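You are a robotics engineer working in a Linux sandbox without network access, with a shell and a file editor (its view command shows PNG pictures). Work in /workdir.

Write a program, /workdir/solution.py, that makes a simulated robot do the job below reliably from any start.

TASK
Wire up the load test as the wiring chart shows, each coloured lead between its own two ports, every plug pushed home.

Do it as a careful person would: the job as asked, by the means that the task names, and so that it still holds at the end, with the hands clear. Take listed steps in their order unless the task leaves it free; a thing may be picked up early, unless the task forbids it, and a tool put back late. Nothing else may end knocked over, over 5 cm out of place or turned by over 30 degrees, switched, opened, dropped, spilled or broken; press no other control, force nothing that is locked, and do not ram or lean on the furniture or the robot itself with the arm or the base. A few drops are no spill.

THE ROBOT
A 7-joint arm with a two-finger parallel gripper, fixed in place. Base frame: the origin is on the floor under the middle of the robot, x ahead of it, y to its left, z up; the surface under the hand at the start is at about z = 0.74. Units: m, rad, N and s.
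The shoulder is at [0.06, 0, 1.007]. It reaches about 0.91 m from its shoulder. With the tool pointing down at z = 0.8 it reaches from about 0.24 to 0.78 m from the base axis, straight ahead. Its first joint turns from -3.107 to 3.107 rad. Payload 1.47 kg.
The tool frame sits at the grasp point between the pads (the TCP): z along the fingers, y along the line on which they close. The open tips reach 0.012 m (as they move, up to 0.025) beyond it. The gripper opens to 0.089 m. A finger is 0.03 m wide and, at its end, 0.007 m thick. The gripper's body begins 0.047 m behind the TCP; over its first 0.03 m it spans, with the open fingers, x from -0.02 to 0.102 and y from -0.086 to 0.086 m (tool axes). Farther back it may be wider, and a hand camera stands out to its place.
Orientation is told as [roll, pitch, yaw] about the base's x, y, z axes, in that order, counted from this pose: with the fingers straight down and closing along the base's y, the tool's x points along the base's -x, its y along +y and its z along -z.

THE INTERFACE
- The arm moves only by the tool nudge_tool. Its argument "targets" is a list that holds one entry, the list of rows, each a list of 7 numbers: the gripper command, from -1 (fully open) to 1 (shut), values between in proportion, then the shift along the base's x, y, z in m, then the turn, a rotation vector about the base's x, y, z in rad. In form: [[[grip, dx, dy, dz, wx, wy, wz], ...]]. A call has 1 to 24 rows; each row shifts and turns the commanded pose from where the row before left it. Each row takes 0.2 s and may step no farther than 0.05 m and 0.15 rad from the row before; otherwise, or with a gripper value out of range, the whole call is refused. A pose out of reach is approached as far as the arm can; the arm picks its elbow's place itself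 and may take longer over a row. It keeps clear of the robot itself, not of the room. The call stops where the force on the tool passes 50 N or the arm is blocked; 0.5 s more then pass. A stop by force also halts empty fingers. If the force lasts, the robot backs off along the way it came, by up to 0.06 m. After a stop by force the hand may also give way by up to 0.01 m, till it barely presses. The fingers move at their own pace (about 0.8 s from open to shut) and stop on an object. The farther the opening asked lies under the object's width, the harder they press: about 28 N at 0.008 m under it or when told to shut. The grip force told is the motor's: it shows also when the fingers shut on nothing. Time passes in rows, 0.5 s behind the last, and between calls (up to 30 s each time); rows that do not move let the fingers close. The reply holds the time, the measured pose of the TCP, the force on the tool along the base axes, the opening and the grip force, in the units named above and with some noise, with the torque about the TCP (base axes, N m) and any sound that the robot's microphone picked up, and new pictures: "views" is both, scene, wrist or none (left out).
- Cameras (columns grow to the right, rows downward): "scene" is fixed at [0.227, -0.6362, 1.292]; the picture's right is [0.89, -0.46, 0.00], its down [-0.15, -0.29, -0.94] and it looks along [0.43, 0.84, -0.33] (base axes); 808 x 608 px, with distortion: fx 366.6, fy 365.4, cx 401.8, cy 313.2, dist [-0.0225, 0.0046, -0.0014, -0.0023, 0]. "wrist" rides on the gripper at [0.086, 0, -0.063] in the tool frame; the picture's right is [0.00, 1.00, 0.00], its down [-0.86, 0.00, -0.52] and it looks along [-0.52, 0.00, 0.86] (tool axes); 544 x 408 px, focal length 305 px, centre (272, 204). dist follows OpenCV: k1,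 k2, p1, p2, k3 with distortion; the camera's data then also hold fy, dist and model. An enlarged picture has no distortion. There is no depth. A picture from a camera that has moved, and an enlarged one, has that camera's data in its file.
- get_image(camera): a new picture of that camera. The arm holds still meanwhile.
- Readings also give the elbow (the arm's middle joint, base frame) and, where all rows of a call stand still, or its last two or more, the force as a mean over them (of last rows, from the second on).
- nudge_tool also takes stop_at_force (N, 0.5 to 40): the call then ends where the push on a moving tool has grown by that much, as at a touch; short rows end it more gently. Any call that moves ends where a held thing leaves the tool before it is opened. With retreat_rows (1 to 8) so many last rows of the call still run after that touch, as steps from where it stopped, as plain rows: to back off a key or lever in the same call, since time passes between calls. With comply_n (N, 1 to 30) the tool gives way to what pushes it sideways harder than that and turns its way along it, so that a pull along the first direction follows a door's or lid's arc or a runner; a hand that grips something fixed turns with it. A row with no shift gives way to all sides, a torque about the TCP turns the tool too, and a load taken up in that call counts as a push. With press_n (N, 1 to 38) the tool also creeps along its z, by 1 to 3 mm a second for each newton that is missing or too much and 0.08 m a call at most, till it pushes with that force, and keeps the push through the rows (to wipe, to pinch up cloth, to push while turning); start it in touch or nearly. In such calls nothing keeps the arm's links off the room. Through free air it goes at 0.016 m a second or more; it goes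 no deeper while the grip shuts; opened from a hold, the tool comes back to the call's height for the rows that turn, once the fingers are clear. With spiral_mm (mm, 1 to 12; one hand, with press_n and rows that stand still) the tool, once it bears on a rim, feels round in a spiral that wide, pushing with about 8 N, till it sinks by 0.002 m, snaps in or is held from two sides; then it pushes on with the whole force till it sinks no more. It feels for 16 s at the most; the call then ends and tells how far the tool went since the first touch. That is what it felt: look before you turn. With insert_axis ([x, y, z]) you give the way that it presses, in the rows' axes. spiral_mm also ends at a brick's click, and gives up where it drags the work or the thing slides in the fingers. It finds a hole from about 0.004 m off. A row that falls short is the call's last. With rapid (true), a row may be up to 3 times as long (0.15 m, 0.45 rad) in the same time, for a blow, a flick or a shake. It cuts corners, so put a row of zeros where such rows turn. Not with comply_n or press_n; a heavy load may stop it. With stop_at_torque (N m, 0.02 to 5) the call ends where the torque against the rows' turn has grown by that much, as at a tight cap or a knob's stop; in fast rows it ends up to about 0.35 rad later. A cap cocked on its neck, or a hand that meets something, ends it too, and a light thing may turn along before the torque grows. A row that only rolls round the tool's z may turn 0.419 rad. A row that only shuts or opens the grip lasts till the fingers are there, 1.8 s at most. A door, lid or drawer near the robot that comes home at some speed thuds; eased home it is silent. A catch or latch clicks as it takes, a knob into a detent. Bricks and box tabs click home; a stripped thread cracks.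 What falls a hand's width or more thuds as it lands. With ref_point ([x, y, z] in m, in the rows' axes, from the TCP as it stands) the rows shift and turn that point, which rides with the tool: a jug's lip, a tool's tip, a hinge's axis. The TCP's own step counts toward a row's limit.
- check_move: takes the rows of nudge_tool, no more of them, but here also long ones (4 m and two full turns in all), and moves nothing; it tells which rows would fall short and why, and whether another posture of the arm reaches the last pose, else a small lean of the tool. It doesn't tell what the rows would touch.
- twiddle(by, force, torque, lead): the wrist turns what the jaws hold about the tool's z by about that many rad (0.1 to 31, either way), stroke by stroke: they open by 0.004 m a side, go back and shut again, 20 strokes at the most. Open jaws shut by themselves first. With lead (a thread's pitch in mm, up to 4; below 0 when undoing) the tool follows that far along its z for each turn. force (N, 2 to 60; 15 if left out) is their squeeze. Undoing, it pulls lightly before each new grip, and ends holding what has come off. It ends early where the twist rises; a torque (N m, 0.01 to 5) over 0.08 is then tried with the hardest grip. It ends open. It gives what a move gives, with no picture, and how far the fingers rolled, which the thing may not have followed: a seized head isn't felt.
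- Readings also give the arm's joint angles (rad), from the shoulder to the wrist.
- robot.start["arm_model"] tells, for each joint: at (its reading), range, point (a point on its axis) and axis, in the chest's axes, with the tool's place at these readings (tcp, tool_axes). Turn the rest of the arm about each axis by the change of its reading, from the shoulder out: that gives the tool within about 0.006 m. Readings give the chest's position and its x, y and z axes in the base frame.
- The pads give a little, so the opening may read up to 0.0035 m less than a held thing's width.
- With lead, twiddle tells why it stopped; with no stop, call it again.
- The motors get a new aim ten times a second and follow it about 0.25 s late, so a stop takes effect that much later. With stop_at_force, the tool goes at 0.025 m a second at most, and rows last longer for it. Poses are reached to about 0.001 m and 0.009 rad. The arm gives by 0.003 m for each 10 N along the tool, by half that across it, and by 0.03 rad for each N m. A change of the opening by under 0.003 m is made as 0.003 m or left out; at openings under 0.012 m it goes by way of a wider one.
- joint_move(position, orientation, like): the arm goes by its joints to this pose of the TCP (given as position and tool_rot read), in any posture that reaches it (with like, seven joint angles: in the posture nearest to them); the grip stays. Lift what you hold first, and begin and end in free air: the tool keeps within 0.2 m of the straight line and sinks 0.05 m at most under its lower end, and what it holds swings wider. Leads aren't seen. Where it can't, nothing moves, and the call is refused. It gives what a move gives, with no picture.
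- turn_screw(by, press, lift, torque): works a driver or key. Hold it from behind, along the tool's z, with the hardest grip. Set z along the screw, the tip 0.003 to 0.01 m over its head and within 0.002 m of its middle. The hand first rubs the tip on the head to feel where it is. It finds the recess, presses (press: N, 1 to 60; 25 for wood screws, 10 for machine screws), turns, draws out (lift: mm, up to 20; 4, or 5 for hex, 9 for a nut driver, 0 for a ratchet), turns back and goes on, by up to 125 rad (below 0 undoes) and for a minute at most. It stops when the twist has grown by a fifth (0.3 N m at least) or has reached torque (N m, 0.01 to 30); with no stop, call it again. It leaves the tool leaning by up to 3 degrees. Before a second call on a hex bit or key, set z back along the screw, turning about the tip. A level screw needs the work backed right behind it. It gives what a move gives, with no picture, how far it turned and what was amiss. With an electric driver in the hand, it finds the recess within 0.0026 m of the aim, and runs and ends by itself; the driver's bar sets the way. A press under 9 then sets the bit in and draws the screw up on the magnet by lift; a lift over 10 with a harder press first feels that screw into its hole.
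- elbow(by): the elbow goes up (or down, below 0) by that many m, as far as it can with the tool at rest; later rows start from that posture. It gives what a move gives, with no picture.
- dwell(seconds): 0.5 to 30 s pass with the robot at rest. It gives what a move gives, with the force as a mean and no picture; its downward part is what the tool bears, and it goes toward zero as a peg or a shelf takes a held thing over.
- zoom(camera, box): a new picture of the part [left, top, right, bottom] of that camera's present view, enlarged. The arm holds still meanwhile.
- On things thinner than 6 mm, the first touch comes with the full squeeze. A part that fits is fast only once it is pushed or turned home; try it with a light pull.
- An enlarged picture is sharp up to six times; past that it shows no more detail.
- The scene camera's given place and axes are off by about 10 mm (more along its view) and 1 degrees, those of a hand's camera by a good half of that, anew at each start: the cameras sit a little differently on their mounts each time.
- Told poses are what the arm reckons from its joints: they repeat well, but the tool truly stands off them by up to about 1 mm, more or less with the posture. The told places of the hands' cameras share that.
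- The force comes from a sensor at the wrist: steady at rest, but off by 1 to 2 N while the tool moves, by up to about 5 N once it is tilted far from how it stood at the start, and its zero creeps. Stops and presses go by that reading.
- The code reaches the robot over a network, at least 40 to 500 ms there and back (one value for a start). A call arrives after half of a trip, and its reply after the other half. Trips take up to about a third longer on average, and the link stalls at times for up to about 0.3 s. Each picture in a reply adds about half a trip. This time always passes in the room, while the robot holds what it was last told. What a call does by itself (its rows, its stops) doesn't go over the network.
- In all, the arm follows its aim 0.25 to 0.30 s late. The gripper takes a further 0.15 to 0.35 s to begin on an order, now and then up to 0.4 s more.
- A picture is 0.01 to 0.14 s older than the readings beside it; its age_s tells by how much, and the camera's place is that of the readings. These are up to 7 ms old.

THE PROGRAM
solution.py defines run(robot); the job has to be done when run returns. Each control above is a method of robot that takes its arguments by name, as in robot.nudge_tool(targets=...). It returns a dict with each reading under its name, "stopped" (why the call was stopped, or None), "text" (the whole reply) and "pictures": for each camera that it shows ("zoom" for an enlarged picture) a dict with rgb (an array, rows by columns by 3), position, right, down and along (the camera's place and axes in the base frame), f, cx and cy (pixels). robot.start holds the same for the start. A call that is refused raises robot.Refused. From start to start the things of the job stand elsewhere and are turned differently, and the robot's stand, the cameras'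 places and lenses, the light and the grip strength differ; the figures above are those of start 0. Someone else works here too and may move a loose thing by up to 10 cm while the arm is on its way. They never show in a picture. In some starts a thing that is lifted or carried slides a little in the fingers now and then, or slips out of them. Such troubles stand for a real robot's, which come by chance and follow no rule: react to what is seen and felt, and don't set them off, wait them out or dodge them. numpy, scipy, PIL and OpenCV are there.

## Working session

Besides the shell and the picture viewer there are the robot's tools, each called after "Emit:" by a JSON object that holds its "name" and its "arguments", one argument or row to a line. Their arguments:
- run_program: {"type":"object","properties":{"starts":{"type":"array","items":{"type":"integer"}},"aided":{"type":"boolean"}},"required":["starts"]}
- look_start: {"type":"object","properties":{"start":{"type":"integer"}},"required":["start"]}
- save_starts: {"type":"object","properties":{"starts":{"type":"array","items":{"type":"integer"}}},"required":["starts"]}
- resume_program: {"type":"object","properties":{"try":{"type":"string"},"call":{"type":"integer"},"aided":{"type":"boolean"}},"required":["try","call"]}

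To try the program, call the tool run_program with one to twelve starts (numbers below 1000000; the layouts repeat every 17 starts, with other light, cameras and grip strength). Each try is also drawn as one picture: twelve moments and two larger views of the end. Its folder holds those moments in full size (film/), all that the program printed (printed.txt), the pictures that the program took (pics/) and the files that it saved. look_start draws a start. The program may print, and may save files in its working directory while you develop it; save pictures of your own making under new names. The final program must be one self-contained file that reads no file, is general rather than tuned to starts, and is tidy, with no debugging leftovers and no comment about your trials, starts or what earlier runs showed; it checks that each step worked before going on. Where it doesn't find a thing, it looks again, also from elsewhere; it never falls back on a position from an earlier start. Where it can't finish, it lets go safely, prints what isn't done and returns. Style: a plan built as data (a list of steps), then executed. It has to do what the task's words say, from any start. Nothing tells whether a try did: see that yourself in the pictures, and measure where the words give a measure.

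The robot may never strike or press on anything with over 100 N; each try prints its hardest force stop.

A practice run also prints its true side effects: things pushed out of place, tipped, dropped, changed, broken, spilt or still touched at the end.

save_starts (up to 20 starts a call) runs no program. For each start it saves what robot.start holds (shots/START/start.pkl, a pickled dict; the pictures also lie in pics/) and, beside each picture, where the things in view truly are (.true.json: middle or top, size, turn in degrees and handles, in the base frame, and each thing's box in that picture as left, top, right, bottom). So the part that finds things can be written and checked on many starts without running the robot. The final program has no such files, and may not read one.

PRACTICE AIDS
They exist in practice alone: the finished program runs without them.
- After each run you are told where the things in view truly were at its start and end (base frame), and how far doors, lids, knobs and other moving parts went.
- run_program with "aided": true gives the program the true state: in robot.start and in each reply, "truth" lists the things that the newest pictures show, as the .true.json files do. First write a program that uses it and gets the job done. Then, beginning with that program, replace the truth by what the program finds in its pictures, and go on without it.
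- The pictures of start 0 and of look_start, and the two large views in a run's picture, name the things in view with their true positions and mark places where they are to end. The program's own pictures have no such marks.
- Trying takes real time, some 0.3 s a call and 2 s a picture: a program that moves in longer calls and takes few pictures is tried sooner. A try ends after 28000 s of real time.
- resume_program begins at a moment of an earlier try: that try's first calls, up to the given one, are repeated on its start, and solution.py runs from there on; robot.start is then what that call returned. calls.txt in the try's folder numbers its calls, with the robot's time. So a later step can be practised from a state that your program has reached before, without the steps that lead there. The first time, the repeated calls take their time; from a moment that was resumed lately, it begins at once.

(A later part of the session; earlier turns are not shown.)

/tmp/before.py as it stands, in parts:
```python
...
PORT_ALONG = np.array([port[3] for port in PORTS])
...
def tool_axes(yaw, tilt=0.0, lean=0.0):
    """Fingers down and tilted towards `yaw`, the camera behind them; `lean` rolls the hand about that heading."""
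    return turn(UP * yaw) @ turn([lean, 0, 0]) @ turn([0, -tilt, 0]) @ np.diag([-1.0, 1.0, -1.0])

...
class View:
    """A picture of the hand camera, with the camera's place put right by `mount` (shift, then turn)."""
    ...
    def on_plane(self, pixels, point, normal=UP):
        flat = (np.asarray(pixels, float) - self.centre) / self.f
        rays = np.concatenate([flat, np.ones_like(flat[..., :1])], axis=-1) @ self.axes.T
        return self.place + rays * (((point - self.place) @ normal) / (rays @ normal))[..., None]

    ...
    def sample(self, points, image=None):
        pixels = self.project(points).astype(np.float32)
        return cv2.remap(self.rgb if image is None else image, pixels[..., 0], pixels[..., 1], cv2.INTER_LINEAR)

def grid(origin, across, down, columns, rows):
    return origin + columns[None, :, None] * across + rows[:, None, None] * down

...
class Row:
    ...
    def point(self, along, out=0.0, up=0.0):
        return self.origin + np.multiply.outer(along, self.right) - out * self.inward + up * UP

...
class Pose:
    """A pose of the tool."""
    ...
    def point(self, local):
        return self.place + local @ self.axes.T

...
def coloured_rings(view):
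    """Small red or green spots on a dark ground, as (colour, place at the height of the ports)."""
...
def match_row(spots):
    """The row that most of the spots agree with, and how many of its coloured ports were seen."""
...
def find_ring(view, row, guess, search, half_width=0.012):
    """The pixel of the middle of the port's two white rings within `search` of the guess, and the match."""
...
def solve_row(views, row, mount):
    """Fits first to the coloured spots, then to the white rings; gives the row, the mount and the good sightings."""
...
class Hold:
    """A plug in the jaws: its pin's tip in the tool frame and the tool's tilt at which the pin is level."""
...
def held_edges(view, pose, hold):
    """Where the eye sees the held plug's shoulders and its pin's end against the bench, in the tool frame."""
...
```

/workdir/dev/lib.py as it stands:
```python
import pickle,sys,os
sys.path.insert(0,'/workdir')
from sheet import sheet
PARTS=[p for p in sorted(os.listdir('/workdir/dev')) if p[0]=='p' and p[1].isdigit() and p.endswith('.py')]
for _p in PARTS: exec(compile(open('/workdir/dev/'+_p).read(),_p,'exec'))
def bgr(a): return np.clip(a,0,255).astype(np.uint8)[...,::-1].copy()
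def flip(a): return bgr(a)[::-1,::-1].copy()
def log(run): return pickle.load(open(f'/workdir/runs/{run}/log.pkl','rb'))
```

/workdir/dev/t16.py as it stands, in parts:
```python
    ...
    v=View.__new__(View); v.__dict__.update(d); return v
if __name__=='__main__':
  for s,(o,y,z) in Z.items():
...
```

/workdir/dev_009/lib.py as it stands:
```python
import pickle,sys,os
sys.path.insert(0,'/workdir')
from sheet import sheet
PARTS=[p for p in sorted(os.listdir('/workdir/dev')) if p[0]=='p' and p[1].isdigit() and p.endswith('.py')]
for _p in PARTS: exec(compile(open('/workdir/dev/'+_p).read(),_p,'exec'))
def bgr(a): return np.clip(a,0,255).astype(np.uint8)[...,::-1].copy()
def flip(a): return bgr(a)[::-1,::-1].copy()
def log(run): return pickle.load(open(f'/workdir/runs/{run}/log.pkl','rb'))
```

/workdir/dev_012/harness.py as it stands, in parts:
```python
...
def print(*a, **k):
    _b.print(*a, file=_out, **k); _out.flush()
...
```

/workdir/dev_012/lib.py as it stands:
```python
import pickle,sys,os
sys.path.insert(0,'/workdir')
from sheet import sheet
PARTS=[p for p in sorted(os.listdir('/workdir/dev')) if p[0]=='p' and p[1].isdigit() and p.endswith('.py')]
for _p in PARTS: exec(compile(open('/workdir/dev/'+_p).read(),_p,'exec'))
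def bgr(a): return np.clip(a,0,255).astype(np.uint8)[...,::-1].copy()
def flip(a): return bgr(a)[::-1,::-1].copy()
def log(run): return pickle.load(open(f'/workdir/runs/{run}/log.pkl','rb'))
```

View /workdir/v/a.png

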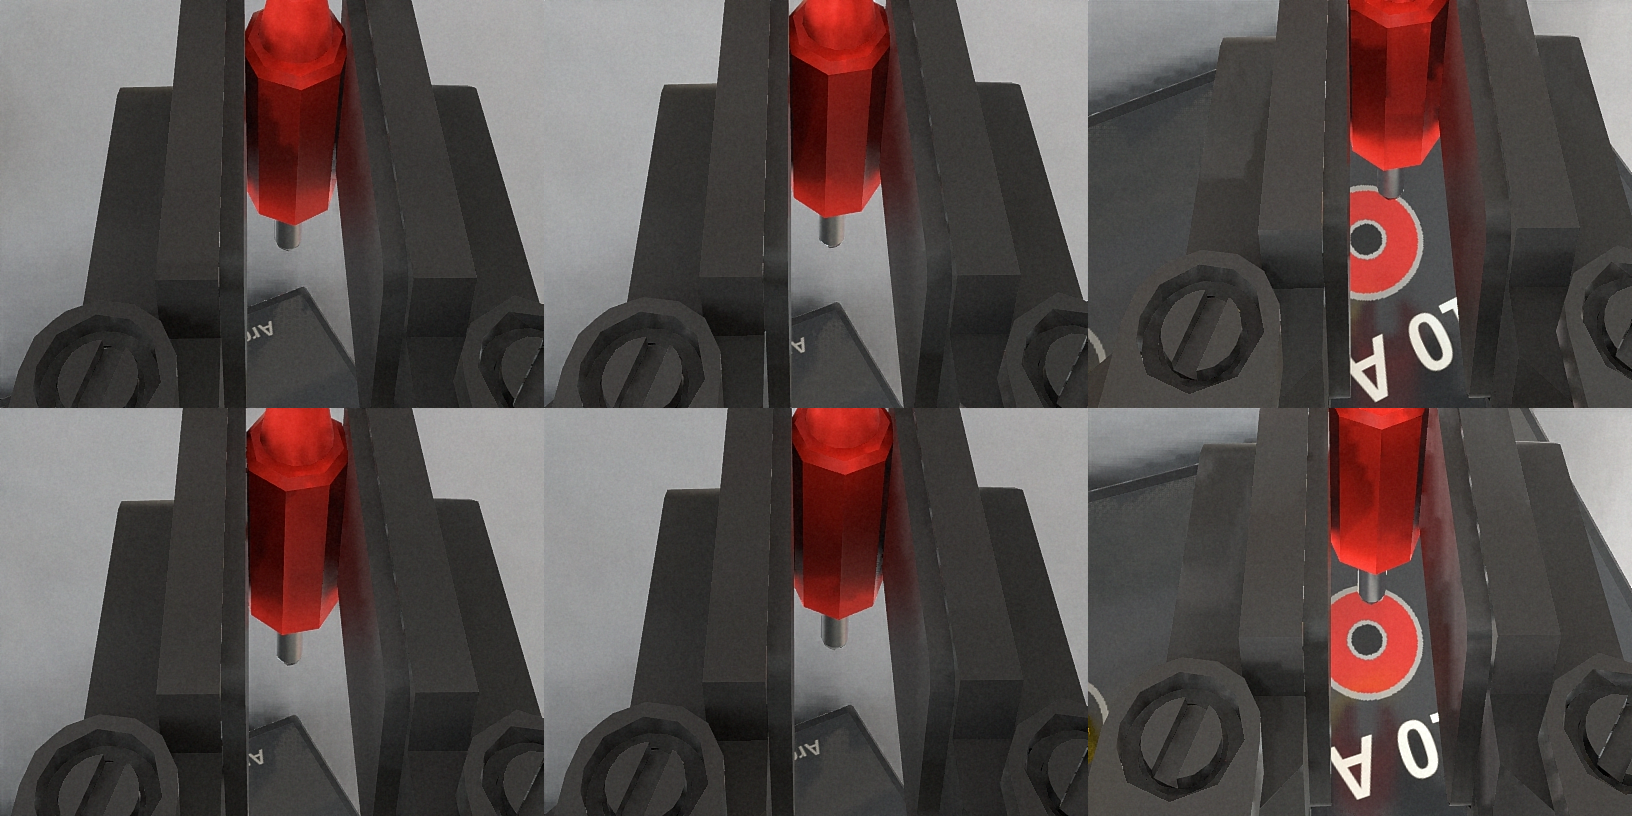

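```bash
cd /workdir && cat dev/lib2.py; ls runs | tr '\n' ' ' | tail -c 1500; echo; ls runs/029_start97/pics | sort -n | head -30 | tr '\n' ' '; cat runs/029_start97/pics/$(ls runs/029_start97/pics | sort -n | grep wrist.json | sed -n 3p)
```

```text
exec(open('dev/lib.py').read())
import time
cal=pickle.load(open('dev/cal006.pkl','rb'))
def mk(L,i,m):
    v=View(L[i][2]['pictures']['wrist'],m)
    r=[r for n,k,r in L[:i] if 'tool_rot' in r][-1]
    p=Pose(np.array(r['position']),Rotation.from_euler("xyz", r["tool_rot"]).as_matrix() @ tool_axes(0.0))
    for side in (-1,1): v.hide(p.point((FINGER_OUTLINE + [0, r['opening'] / 2, -0.012*(r['opening']/.089)**3]) * [1, side, 1]))
    return v
PAL=np.array([[0,0,255],[0,128,255],[0,255,255],[0,200,0],[255,80,0],[0,0,0]])
def show(p):
    im=200*(1-p.cover[...,None])+p.cover[...,None]*PAL[p.colour]; im[~p.valid]=(200,150,200); return im.astype(np.uint8)
def dev(*a): pass
def draw(sc,extra=()):
    row=sc.row; im=np.full((340,1000,3),200,np.uint8)
    px=lambda p:(int((row.along(p)+.15)*1000),int(row.out(p)*1000))
    for k in np.argsort(sc.points[:,2]):
        p=sc.points[k]; c=PAL[COLOURS.index(sc.colours[k])].tolist()
        if sc.raised[k]: cv2.circle(im,px(p),1,c,-1)
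        else: cv2.circle(im,px(p),1,[int(.45*x+.55*200) for x in c],-1)
    for p in sc.plugs:
        n=sc.around(p).over_plug(p)
        cv2.putText(im,str(n),(px(p.tip)[0]-8,px(p.tip)[1]-4),0,.45,(255,0,255) if n>3 else (255,255,255),1)
        for q,y in sc.cord_behind(p): cv2.circle(im,px(q),1,(255,255,255),-1)
    return im
def patches_at(L,I,m,row): 
    return [bench_patch(v,row,row.point(row.along(v.place),.15),.27,.001) for v in (mk(L,i,m) for i in I)]
002_start1 003_start16 004_start16 005_start0 005_start1 005_start10 005_start11 005_start2 005_start3 005_start4 005_start5 005_start6 005_start7 005_start8 005_start9 006_start0 006_start14 006_start15 006_start9 007_start16 008_start0 008_start14 008_start16 008_start3 008_start5 008_start9 009_start0 009_start14 009_start16 009_start3 009_start5 009_start9 010_start16 011_start16 012_start18 012_start19 012_start21 012_start23 012_start24 012_start25 012_start27 012_start28 012_start29 012_start30 012_start31 012_start32 013_start28 014_start28 015_start30 016_start34 016_start36 016_start37 016_start39 016_start40 016_start43 016_start45 016_start46 016_start47 016_start48 016_start49 016_start50 017_start45 018_start49 019_start49 020_start49 021_start49 025_start52 025_start53 025_start55 025_start57 025_start58 025_start59 025_start60 025_start61 025_start62 025_start63 025_start64 025_start66 026_start62 027_start57 028_start67 028_start68 028_start71 028_start72 028_start73 028_start74 028_start76 028_start77 028_start78 028_start79 028_start81 028_start82 029_start83 029_start84 029_start85 029_start86 029_start87 029_start88 029_start89 029_start90 029_start91 029_start92 029_start93 029_start97 
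000_scene.json 000_scene.png 000_wrist.json 000_wrist.png 004_wrist.json 004_wrist.png 008_wrist.json 008_wrist.png 012_wrist.json 012_wrist.png 015_wrist.json 015_wrist.png 019_wrist.json 019_wrist.png 025_wrist.json 025_wrist.png 031_wrist.json 031_wrist.png 035_wrist.json 035_wrist.png 041_wrist.json 041_wrist.png 046_wrist.json 046_wrist.png 050_wrist.json 050_wrist.png 053_wrist.json 053_wrist.png 058_wrist.json 058_wrist.png {"position": [0.1013, 0.1949, 1.0853], "right": [-0.8182, 0.5749, 0.0043], "down": [0.2424, 0.3381, 0.9094], "along": [0.5214, 0.7451, -0.416], "f": 305.0, "cx": 272.0, "cy": 204.0, "age_s": 0.033}
```

```bash
cd /workdir && cat dev/lib.py; cat > dev/t53.py <<'EOF'
# collects all held-plug pictures of the logged runs, and those of run 029 with a recomputed mount
exec(open('dev/lib2.py').read())
import glob, os, json
num = lambda f: int(os.path.basename(f).split("_")[0])
def pic(f):
    j = json.load(open(f)); j['rgb'] = cv2.imread(f[:-4] + 'png')[..., ::-1].copy(); return j
data = []
for d in sorted(glob.glob('runs/0*')):
    run = os.path.basename(d)
    if run[:3] in ('012', '016', '025', '028') and os.path.exists(d + '/events.pkl'):
        L = log(run); E = pickle.load(open(d + '/events.pkl', 'rb')); m = E[0][2]['mount']
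        told = {x[1] - 1: x[2] for x in E if x[0] == 'inspect'}
        for i, (n, k, r) in enumerate(L):
            if n == 'zoom' and r['pictures']['zoom']['f'] > 800 and r['pictures']['zoom']['along'][2] < -0.85:
                q = [r for n, k, r in L[:i] if 'tool_rot' in r][-1]
                pose = Pose(np.array(q['position']), Rotation.from_euler("xyz", q["tool_rot"]).as_matrix() @ tool_axes(0.0))
                e = told.get(i)
                data.append(dict(run=run, i=i, pic=r['pictures']['zoom'], mount=m, place=pose.place, axes=pose.axes, hold=e and (e['tip'], e['tilt'])))
    print(run, len(data), flush=True) if run[:3] in ('012', '016', '025', '028') else None
pickle.dump(data, open('/tmp/held.pkl', 'wb'))
EOF
timeout 570 python dev/t53.py | tail -3; df -h /tmp /workdir | cat
```

```text
import pickle,sys,os
sys.path.insert(0,'/workdir')
from sheet import sheet
PARTS=[p for p in sorted(os.listdir('/workdir/dev')) if p[0]=='p' and p[1].isdigit() and p.endswith('.py')]
for _p in PARTS: exec(compile(open('/workdir/dev/'+_p).read(),_p,'exec'))
def bgr(a): return np.clip(a,0,255).astype(np.uint8)[...,::-1].copy()
def flip(a): return bgr(a)[::-1,::-1].copy()
def log(run): return pickle.load(open(f'/workdir/runs/{run}/log.pkl','rb'))
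028_start79 562
028_start81 574
028_start82 586
Filesystem      Size  Used Avail Use% Mounted on
/dev/vda        252G   16G   66G  20% /
/dev/vda        252G   16G   66G  20% /
```

```bash
cd /workdir && cat > dev/t54.py <<'EOF'
exec(open('dev/lib2.py').read())
import glob, os, json
num = lambda f: int(os.path.basename(f).split("_")[0])
def pic(f):
    j = json.load(open(f)); j['rgb'] = cv2.imread(f[:-4] + 'png')[..., ::-1].copy(); return j
data = [d for d in pickle.load(open('/tmp/held.pkl', 'rb')) if d['run'][:3] != '029']
tips = np.array([[*d['hold'][0], d['hold'][1]] for d in data if d['hold']])
nominal = np.median(tips, 0); print(nominal, tips.std(0))
d = data[-1]; v = View(d['pic'], np.zeros(6)); print((v.told_place - d['place']) @ d['axes'], d['axes'].T @ v.told_axes)
cp, ca = (v.told_place - d['place']) @ d['axes'], d['axes'].T @ v.told_axes
for r in sorted(glob.glob('runs/029_*')):
    zs = sorted(glob.glob(r + '/pics/*_zoom.json'), key=num)
    ws = [f for f in sorted(glob.glob(r + '/pics/*_wrist.json'), key=num) if 0 < num(f) < num(zs[0])]
    spots = []
    for k, f in enumerate(ws):
        spots += coloured_rings(View(pic(f), np.zeros(6))); row, count = match_row(spots)
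        if count == 7: break
    row, mount, good = solve_row([View(pic(f), np.zeros(6)) for f in ws[k + 1:k + 7]], row, np.zeros(6))
    print(r, good, np.round(mount * 1000, 1), flush=True)
    for f in zs:
        p = pic(f)
        if p['f'] > 800 and p['along'][2] < -0.85:
            v = View(p, mount); axes = v.told_axes @ ca.T
            data.append(dict(run=r[5:], i=num(f), pic=p, mount=mount, place=v.told_place - axes @ cp, axes=axes, hold=None))
for d in data:
    d['exact'] = bool(d['hold']); d['hold'] = d['hold'] or (nominal[:3] * [1, 0, 1], nominal[3])
pickle.dump(data, open('/tmp/held.pkl', 'wb'))
EOF
timeout 570 python dev/t54.py
cat > dev/t55.py <<'EOF'
exec(open('dev/lib2.py').read())
data = pickle.load(open('/tmp/held.pkl', 'rb'))
runs = {}
for d in data:
    e = held_edges(View(d['pic'], d['mount']), Pose(d['place'], d['axes']), Hold(*d['hold']))
    runs.setdefault(d['run'], []).append(('%.1f' % (e[-1][1] * 1000) + '!' * (2 - len(e))) if e else 'none')
for r, l in runs.items(): print(r[:3], r[9:], ' '.join(l))
EOF
python dev/t55.py
```

```text
[-0.03920507  0.          0.02562044  0.14      ] [0.00066043 0.00016931 0.00120786 0.01989698]
[ 0.08585085 -0.00024703 -0.06471097] [[ 4.28123926e-04 -8.56561175e-01 -5.16016437e-01]
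 [ 1.00002064e+00  7.12156608e-04 -2.96018910e-04]
 [ 5.51324982e-04 -5.16024094e-01  8.56580089e-01]]
runs/029_start83 41 [ -0.2   1.4 -12.4  -1.    7.   -4.5]
runs/029_start84 39 [-1.6 -1.6 -2.6 10.1  0.6 -2.6]
runs/029_start85 39 [-0.5  2.9 -2.2 -1.2 11.1 -5.9]
runs/029_start86 37 [-2.4  0.3  7.6  7.8  3.4 12.8]
runs/029_start87 36 [-6.2 -1.8 12.4  2.3 -8.5 -2.6]
runs/029_start88 38 [ 0.6 -3.6  4.5 -3.8 -7.8 -2.6]
runs/029_start89 42 [ -2.3  -5.1 -11.7  -5.4   3.3   8.2]
runs/029_start90 41 [ 2.4 -3.5 -3.2  1.9  7.2 -9.5]
runs/029_start91 37 [ 2.6 -3.1  1.2  7.3 -1.4  4.5]
runs/029_start92 37 [ -1.8   2.2   3.   10.9   0.9 -12.1]
runs/029_start93 38 [-1.8 -0.7  3.5  9.9  8.7  9.7]
runs/029_start97 37 [-3.4  1.9  5.8  3.7 -9.  12.4]
012 18 0.0 0.2 0.2 -0.2 0.0 0.2 0.0 -0.2 0.2 -0.2 0.2 0.4
012 19 -0.6 -0.8 -0.6 -0.4 -0.6 -0.6 -0.6 -0.4 -0.8 0.0 -0.2 -0.6
012 21 0.6 0.6 0.8 0.8 0.4 0.4 0.6 0.6 0.8 0.6 0.6 0.2
012 23 0.8 0.8 0.6 0.6 1.2 1.0 1.2 -1.2 1.0 -1.4 0.6 -1.6 1.0
012 24 0.0 0.4 0.6 0.6 0.2 1.0 0.2 0.4 0.6 0.2 0.2 -0.4 0.4
012 25 0.4 0.0 -0.4 0.0 0.2 0.2 0.6 0.4 0.4 0.2 0.4 0.2
012 27 -0.4 2.4 -0.4 -0.6 -0.6 -0.8 -0.4 -0.4 0.0 -0.6 -0.6 -0.4
012 28 -1.4 -0.8 -1.0 -0.4 -0.4 -0.6 -0.6 -0.4 -0.2 -1.0
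012 29 -0.4 -0.8 -0.6 -1.2 -0.4 -0.6 -0.2 -0.6 -0.8 -0.4 -0.4 -0.4 -0.4
012 30 0.6 0.0 0.2 0.4 0.8 0.0 0.2 -1.4 0.2 0.4 0.8 0.6 0.4
012 31 -1.2 0.0 -0.2 -0.4 -0.2 0.2 0.0 0.4 0.0 -0.8 0.0 -0.2
012 32 -1.0 -0.8 -1.0 -1.2 -0.8 -1.2 -0.6 -1.0 -1.0 -1.2 -1.0 -1.0
016 34 0.0 0.2 0.2 0.0 0.0 0.2 -0.2 0.2 -0.2 0.0 0.2 1.0
016 36 0.6 0.4 0.2 0.6 0.4 0.8 0.4 0.6 0.2 0.6 0.8 0.6
016 37 0.0 -0.2 -0.2 -0.2 -0.8 -0.6 -0.2 -0.2 -0.4 -0.4 -0.6 -0.4
016 39 -0.4 -0.2 -0.4 -0.4 -0.4 -0.8 -0.4 0.0 -0.2 -0.2 0.0 0.4
016 40 0.0 0.0 0.2 0.0 -0.2 0.0 -0.2 -0.2 -0.2 -0.2 0.0 0.0
016 43 -0.2 -0.4 0.4 -0.2 -0.6 -0.6 -0.4 -0.6 -0.6 -0.2 -0.2 -0.4
016 45 -0.2 0.2 -0.2 0.2 -0.2 0.4 0.4 -0.2 0.0 0.2 -0.2 0.0 0.4
016 46 0.4 0.2 0.4 0.0 0.2 0.0 0.2 0.2 0.2 0.4 0.4 -0.2
016 47 0.6 0.0 0.0 0.2 0.8 0.2 0.4 0.2 0.4 0.4 0.2 0.4
016 48 -0.4 -0.2 -0.4 0.2 -0.4 -0.4 0.0 -0.4 0.2 -0.2 -0.6 -0.2
016 49 -0.6 -0.4
016 50 -0.6 -0.4 -0.4 -0.6 -0.6 -0.6 -0.4 -0.4 -0.4 -0.4 -0.2 -0.6
025 52 -0.2 -0.2 -0.4 0.0 -0.4 0.0 0.2 0.2 0.0 -0.2 0.0 -0.2
025 53 -0.2 -0.2 -0.2 -0.4 -0.4 -0.6 -0.2 0.0 -0.2 0.0 -0.4 -0.2
025 55 0.0 0.2 -0.4 0.2 0.4 0.2 -0.2 0.2 -0.2 0.0 0.2 -0.2
025 57 0.2 0.6 0.2 0.0 0.0 0.4 0.4 0.4 0.4 0.4 1.8 -0.2! -0.2
025 58 -0.2 -0.2 0.2 0.0 0.0 0.0 0.0 -0.2 -0.2 0.0 -0.4 -0.4
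025 59 -0.4 -0.4 -0.6 -0.4 -0.6 -0.4 -0.8 -0.6 0.0 -0.6 -0.4 -0.4 -0.6
025 60 -0.4 -0.8 -0.4 -0.8 -0.6 -0.8 -1.0 -0.8 -0.4 -0.4 -0.8 -0.6
025 61 0.0 0.0 -0.2 -0.2 -0.2 0.0 -0.2 0.0 0.0 0.0 -0.6 -0.4 0.2 -0.4 0.0 0.0 -0.2
025 62 0.0 0.0 -0.2 -0.2 0.0 0.2 0.0 0.0 -0.4 0.2 -0.4 0.0
025 63 -0.4 -0.4 0.2 0.4 -0.2 0.0 0.0 0.2 -0.4 -0.2 0.0 -0.2
025 64 0.4 0.6 0.4 0.8 0.6 1.0 0.8 0.4 0.8 0.6 0.8 -0.2 0.6 0.6 0.0! 0.6
025 66 0.2 0.4 0.4 0.2 0.2 0.4 0.4 0.4 -0.2 0.4 0.0 0.4
028 67 -0.8 -0.8 -1.2 -1.0 -1.0 -0.8 -0.8 2.0 2.2 2.4 -0.4 -0.8 -1.2 2.4! -0.4 2.2! -1.0
028 68 0.4 0.4 0.6 0.4 0.6 0.2 0.4 0.2 0.4 0.0 0.6 0.6
028 71 0.2 0.4 0.2 0.2 0.4 0.4 0.8 0.6 0.4 0.2 0.4 0.4
028 72 0.2 0.0 0.2 0.4 0.0 0.0 0.2 0.2 0.4 0.0 0.2 0.0
028 73 0.0 0.0 -0.2 0.6 0.0 -0.2 -0.8 -0.2 0.0 -0.4 -0.2 0.2
028 74 0.0 -0.4 -0.2 -0.2 -0.4 -0.2 0.4 0.2 0.2 0.2 -0.2 0.0
028 76 0.4 0.2 0.2 0.0 0.0 0.2 0.4 0.2 0.4 0.2 0.4 0.4
028 77 1.0 0.8 0.8 0.8 0.6 0.6 0.6 0.6 0.6 0.8 0.8! 0.6 0.8
028 78 -0.2 -0.6 -0.2 0.0 -0.2 0.0 -0.4 0.0 -0.2 0.0 -0.4 -0.4
028 79 0.4 0.8 0.4 0.6 0.6 0.6 0.8 0.6 0.8 0.8 0.4 0.2
028 81 0.0 -0.6 0.0 -0.2 0.2 -0.4 -0.6 -0.4 -0.2 -0.2 -0.2 0.0
028 82 -0.8 -0.4 0.0 -1.2 -0.4 -0.2 -0.4 -0.4 -0.6 -0.4 -0.8 -0.4
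029 83 -0.2 -0.2 -0.2 0.0 0.0 0.0 0.0 0.0 0.0 -0.2 0.0 0.0
029 84 0.0 0.0 0.0 0.0 0.2 0.0 0.0 0.2 0.2 0.0 -0.2 0.2
029 85 -0.4 -0.4 -0.4 -0.4 -0.4 -0.4 -0.8 -0.4 -0.4 -0.4 -0.2 -0.4
029 86 -0.4 -0.4 -0.2 -0.4 -0.4 -0.2 -0.2 -0.2 -0.2 -0.4 -0.2 -0.4
029 87 0.0 0.0 0.0 -0.2 0.0 0.0 0.2 0.0 0.0 0.0 0.0 0.0
029 88 0.0 0.0 0.0 0.0 0.2 0.0 0.0 -0.2 0.0 0.0 0.0 -0.2
029 89 -0.2 -0.2 -0.4 -0.4 -0.2 -0.2 -0.4 -0.2 -0.4 -0.2 -0.4 -0.4
029 90 -0.6 -0.6 -0.6 -0.6 -0.6 -0.6 -0.6 -0.6 -0.6 -0.6 -0.6 -0.6 -0.4
029 91 -0.2 -0.2 0.0 -0.2 -0.2 -0.2 -0.2 -0.2 0.0 -0.2 -0.2 -0.2
029 92 -0.4 -0.4 -0.4 -0.4 -0.4 -0.4 -0.2 -0.4 -0.2 -0.4 -0.4 -0.4
029 93 -0.6 -0.6 -0.6 -0.6 -0.6 -0.6 -0.6 -0.6 -0.6 -0.4 -0.8 -0.6
029 97 0.4 0.4 0.4 0.4 0.2 0.4 0.4 0.4 0.4 0.4 0.4 0.4 0.4 0.4 0.4 0.0! 0.2 0.2 0.2 0.2 0.6 0.0 0.0 0.0 0.2 0.2 0.2 0.2 0.2 0.2 0.0 0.2 0.2 0.2 0.2 0.2 0.2 0.2 0.2
```

```bash
cd /workdir && cat > dev/t56.py <<'EOF'
exec(open('dev/lib2.py').read())
data = pickle.load(open('/tmp/held.pkl', 'rb'))
def strip_of(d, tilt=None):
    v, pose, hold = View(d['pic'], d['mount']), Pose(d['place'], d['axes']), Hold(*d['hold'])
    cell = 0.0002
    along, across = np.arange(-0.034, 0.03, cell), np.arange(-34, 35) * cell
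    s = bgr(v.sample(grid(pose.point(hold.tip * [1, 0, 1]), pose.axes[:, 1], pose.axes @ hold.axis, across, along)))
    s = cv2.resize(s, None, fx=2, fy=2)
    for q in held_edges(v, pose, hold):
        cv2.circle(s, (int(2 * (q[1] / cell + 34) + 1), int(2 * ((q - hold.tip * [1, 0, 1]) @ hold.axis + 0.034) / cell)), 3, (255, 0, 255), -1)
    cv2.putText(s, f"{d['run'][9:]}:{d['i']}", (2, 14), 0, 0.5, (0, 255, 255), 1)
    return s
if __name__ == '__main__':
    runs = {}
    for d in data:
        e = held_edges(View(d['pic'], d['mount']), Pose(d['place'], d['axes']), Hold(*d['hold']))
        d['y'], d['n'] = (e[-1][1] if e else np.nan), len(e)
        runs.setdefault(d['run'], []).append(d)
    odd = [d for l in runs.values() for d in l if d['n'] < 2 or abs(d['y'] - np.nanmedian([x['y'] for x in l])) > 0.00085]
    print([(d['run'], d['i'], d['exact']) for d in odd])
    t = [strip_of(d) for d in odd]
    while len(t) % 11: t.append(t[0] * 0)
    cv2.imwrite('v/a.png', np.vstack([np.hstack(t[i:i + 11]) for i in range(0, len(t), 11)]))
EOF
python dev/t56.py
```

```text
[('012_start23', 345, True), ('012_start23', 488, True), ('012_start23', 633, True), ('012_start27', 93, True), ('012_start30', 362, True), ('012_start31', 51, True), ('016_start34', 816, True), ('025_start57', 703, True), ('025_start57', 754, True), ('025_start64', 960, True), ('028_start67', 502, True), ('028_start67', 520, True), ('028_start67', 537, True), ('028_start67', 741, False), ('028_start67', 851, False), ('028_start77', 1113, False), ('029_start97', 1007, False)]
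```

View /workdir/v/a.png

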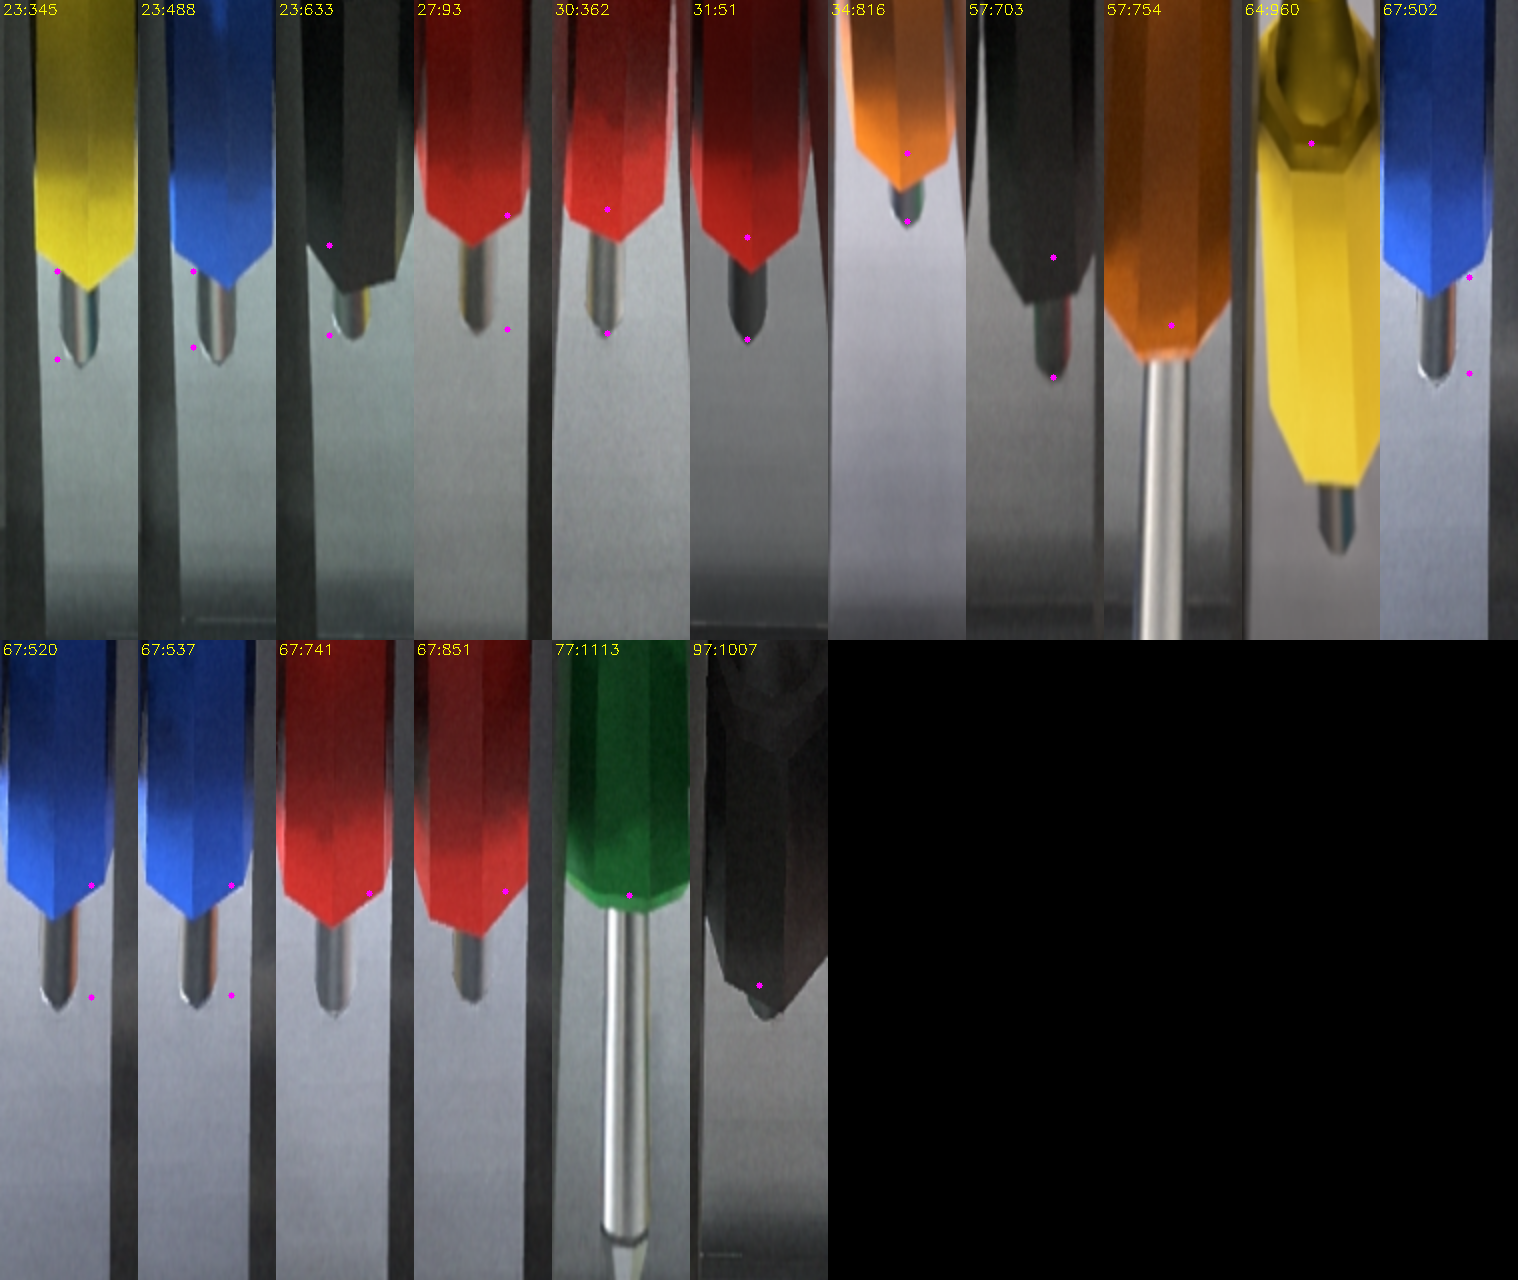

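```bash
cd /workdir && cat > dev/t57.py <<'EOF'
exec(open('dev/lib2.py').read())
import glob, os, json
num = lambda f: int(os.path.basename(f).split("_")[0])
def pic(f):
    j = json.load(open(f)); j['rgb'] = cv2.imread(f[:-4] + 'png')[..., ::-1].copy(); return j
data = pickle.load(open('/tmp/held.pkl', 'rb'))
d = [d for d in data if d['run'] == '028_start82'][-1]; v = View(d['pic'], np.zeros(6))
cp, ca = (v.told_place - d['place']) @ d['axes'], d['axes'].T @ v.told_axes
r = 'runs/029_start97'
zs = sorted(glob.glob(r + '/pics/*_zoom.json'), key=num)
ws = [f for f in sorted(glob.glob(r + '/pics/*_wrist.json'), key=num) if 0 < num(f) < num(zs[0])]
spots = []
for k, f in enumerate(ws):
    spots += coloured_rings(View(pic(f), np.zeros(6))); row, count = match_row(spots)
    if count == 7: break
print(k, [num(f) for f in ws])
row, mount, good = solve_row([View(pic(f), np.zeros(6)) for f in ws[k + 1:k + 7]], row, np.zeros(6))
print(row, mount.tolist())
for f in zs:
    p = pic(f)
    if p['f'] > 800 and p['along'][2] > -0.85 or p['f'] > 800 and num(f) in (1099,):
        v = View(p, mount); axes = v.told_axes @ ca.T; place = v.told_place - axes @ cp
        port = int(np.abs(PORT_ALONG - row.along(place + axes @ [-0.039, 0, 0.025])).argmin())
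        tip = (row.point(PORT_ALONG[port], 0.016) - place) @ axes; ax = row.inward @ axes
        px, match = find_ring(v, row, row.point(PORT_ALONG[port]), 0.011, 0.0045)
        e = v.on_plane(px, row.origin, row.inward) - row.point(PORT_ALONG[port])
        print(num(f), port, np.round(tip * 1000, 1), 'tilt %.1f lean %.1f' % (np.degrees(np.arctan2(ax[2], -ax[0])), np.degrees(np.arcsin(axes[2, 1]))), 'ring r %.1f u %.1f m %.2f' % (e @ row.right * 1e3, e[2] * 1e3, match))
EOF
python dev/t57.py
```

```text
1 [4, 8, 12, 15, 19, 25, 31, 35, 41, 46, 50, 53, 58, 62, 65, 70, 73]
Row(origin=array([0.13593223, 0.78957319, 0.78735919]), yaw=np.float64(0.7856379153500528)) [-0.003395724213660857, 0.001941868496517129, 0.005846196819389285, 0.0036912491362766147, -0.008986579555415947, 0.012415346820609695]
88 9 [-40.4  -0.2  26.4] tilt 10.5 lean 0.2 ring r -0.4 u -0.3 m 0.68
213 1 [-34.9   1.   21.9] tilt 3.5 lean 15.9 ring r -0.4 u -0.8 m 0.74
228 1 [-36.9   0.8  25.5] tilt 1.2 lean 15.9 ring r -0.3 u -0.8 m 0.72
345 4 [-35.9  -0.1  22.5] tilt 4.9 lean -0.4 ring r -0.2 u -0.2 m 0.71
407 10 [-40.1   0.5  25. ] tilt 9.4 lean 0.2 ring r -0.4 u -0.1 m 0.67
472 11 [-39.    0.6  25.5] tilt 6.8 lean 0.0 ring r -0.2 u 0.2 m 0.67
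536 2 [-41.2   0.9  26.2] tilt 9.4 lean -0.4 ring r -0.1 u -0.3 m 0.69
600 6 [-41.2  -0.2  27.3] tilt 12.1 lean -0.3 ring r -0.4 u -0.1 m 0.70
665 1 [-35.   -0.4  22.7] tilt 4.2 lean 15.6 ring r -0.4 u -0.7 m 0.72
731 5 [-36.3   0.5  23.5] tilt 4.9 lean -0.1 ring r -0.0 u -0.1 m 0.72
844 8 [-39.8   0.9  27.9] tilt 11.0 lean -0.2 ring r 0.1 u -0.2 m 0.67
946 7 [-39.8   0.7  29.1] tilt 11.6 lean 0.1 ring r -0.3 u -0.4 m 0.67
1099 0 [-36.4  -3.4  24.5] tilt 7.0 lean 23.9 ring r -0.3 u -0.6 m 0.68
1161 0 [-36.5  -1.8  24.3] tilt 6.9 lean 24.2 ring r -0.3 u -0.8 m 0.73
1357 3 [-36.7  -2.2  22.2] tilt 11.5 lean -0.1 ring r -0.5 u -0.5 m 0.66
1463 0 [-36.2  -3.   25. ] tilt 5.6 lean 24.0 ring r -0.4 u -0.8 m 0.73
1479 0 [-39.7  -4.8  27.2] tilt 5.0 lean 24.3 ring r -0.5 u -0.9 m 0.57
1497 0 [-39.3  -2.6  27.5] tilt 4.9 lean 24.1 ring r -0.4 u -1.1 m 0.70
1516 0 [-39.4  -4.   27.3] tilt 4.9 lean 23.9 ring r -0.5 u -0.8 m 0.67
1583 0 [-37.   -3.1  24.5] tilt 6.6 lean 24.1 ring r -0.4 u -0.8 m 0.70
1817 0 [-40.3  -3.8  26.3] tilt 11.2 lean 15.9 ring r -0.4 u -0.5 m 0.67
1881 0 [-35.2  -2.4  23. ] tilt 4.1 lean 24.2 ring r -0.2 u -0.8 m 0.73
2033 0 [-40.8  -3.4  26.6] tilt 11.5 lean 16.5 ring r -0.4 u -0.6 m 0.69
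2050 0 [-41.1  -4.   26.9] tilt 13.5 lean 16.2 ring r -0.3 u -0.7 m 0.66
2198 0 [-39.   -0.1  26.4] tilt 9.8 lean 16.1 ring r -0.2 u -0.7 m 0.72
```

```bash
cd /workdir && cat > dev/t58.py <<'EOF'
__name__ = 'x'
exec(open('dev/t56.py').read())
for run in sorted({d['run'] for d in data if d['run'][:3] == '028'}):
    d = [d for d in data if d['run'] == run]
    print(run, np.round(np.mean([(np.array(x['pic']['position']) - x['place']) @ x['axes'] for x in d], 0) * 1000, 1), np.round(np.std([(np.array(x['pic']['position']) - x['place']) @ x['axes'] for x in d], 0) * 1000, 1))
D = [d for d in data if d['run'] == '029_start97' and d['i'] in (292, 1096, 1111, 1158, 1460, 1580, 1814, 1878, 2030, 2195, 1354)]
for dy in (-0.001, 0, 0.001, 0.002):
  for tip, tilt in (([-0.039, 0, 0.0256], 0.14), ([-0.0365, 0, 0.0235], 0.12), ([-0.0365, 0, 0.0235], 0.2)):
    out = []
    for d in D:
        e = held_edges(View(d['pic'], d['mount']), Pose(d['place'] - dy * d['axes'][:, 1], d['axes']), Hold(np.array(tip), tilt))
        out.append(('%.1f' % (e[-1][1] * 1000) + '!' * (2 - len(e))) if e else 'none')
    print(dy, tip, tilt, *out)
cv2.imwrite('v/a.png', np.hstack([strip_of(d) for d in D]))
EOF
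python dev/t58.py
```

```text
028_start67 [ 86.8  -0.7 -64.4] [0.1 0.2 0.1]
028_start68 [ 86.5   0.6 -64.4] [0.2 0.1 0.2]
028_start71 [ 85.9   0.2 -64.2] [0.1 0.1 0.1]
028_start72 [ 87.1  -0.1 -64.2] [0.1 0.2 0.1]
028_start73 [ 86.9  -0.4 -64.3] [0.3 0.3 0.2]
028_start74 [ 86.2  -0.6 -64.4] [0.1 0.1 0.1]
028_start76 [ 85.9  -0.  -64.4] [0.2 0.1 0.1]
028_start77 [ 87.    0.3 -64.3] [0.2 0.1 0.2]
028_start78 [ 85.9  -0.2 -64.2] [0.2 0.2 0.2]
028_start79 [ 86.8   0.5 -64.2] [0.2 0.2 0.2]
028_start81 [ 87.7  -0.2 -63.6] [0.1 0.2 0.1]
028_start82 [ 85.8  -0.4 -64.6] [0.2 0.2 0.1]
-0.001 [-0.039, 0, 0.0256] 0.14 -0.6 -0.8 -0.8 -0.8 1.0 -1.0 -0.8 -0.8 -0.8 -0.8 -0.8
-0.001 [-0.0365, 0, 0.0235] 0.12 -0.8 -1.0 -0.8 -0.8 0.8 -1.0 -0.8 -1.0 -0.8 -1.0 -1.0
-0.001 [-0.0365, 0, 0.0235] 0.2 -0.8 -1.0 -0.8 -1.0 -0.4 -1.0 -0.8 -1.0 -0.8 -1.0 -1.0
0 [-0.039, 0, 0.0256] 0.14 0.2 0.2 0.2 0.2 0.6 0.0 0.2 0.2 0.2 0.2 0.2
0 [-0.0365, 0, 0.0235] 0.12 0.2 0.0 0.2 0.2 0.6 0.0 0.2 0.0 0.2 0.0 0.0
0 [-0.0365, 0, 0.0235] 0.2 0.2 0.0 0.2 0.0 0.6 0.0 0.2 0.0 0.2 0.0 0.0
0.001 [-0.039, 0, 0.0256] 0.14 -2.6! -2.6 -2.6 1.2 1.6 1.0 1.2 -2.4 1.2 -2.4 1.2
0.001 [-0.0365, 0, 0.0235] 0.12 -2.6! -2.4 -2.4 -2.6 1.6 1.0 -2.6! -2.4 -2.4 -2.4 1.0
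0.001 [-0.0365, 0, 0.0235] 0.2 -2.6! -2.4 -2.4 -2.4 1.6 -2.4 -2.6! -2.4 -2.4 -2.4 1.0
0.002 [-0.039, 0, 0.0256] 0.14 -1.6! -1.6 -1.6 -1.6 -1.8 -1.4 -1.6! -1.6 -1.4 -1.6 -1.4
0.002 [-0.0365, 0, 0.0235] 0.12 -1.6! -1.6 -1.6 -1.6 -1.2 -1.4 -1.6! -1.4 -1.4 -1.6 -1.6
0.002 [-0.0365, 0, 0.0235] 0.2 -1.6! -1.6 -1.6 -1.6 -1.8 -1.4 -1.6! -1.4 -1.6 -1.6 -1.6
```

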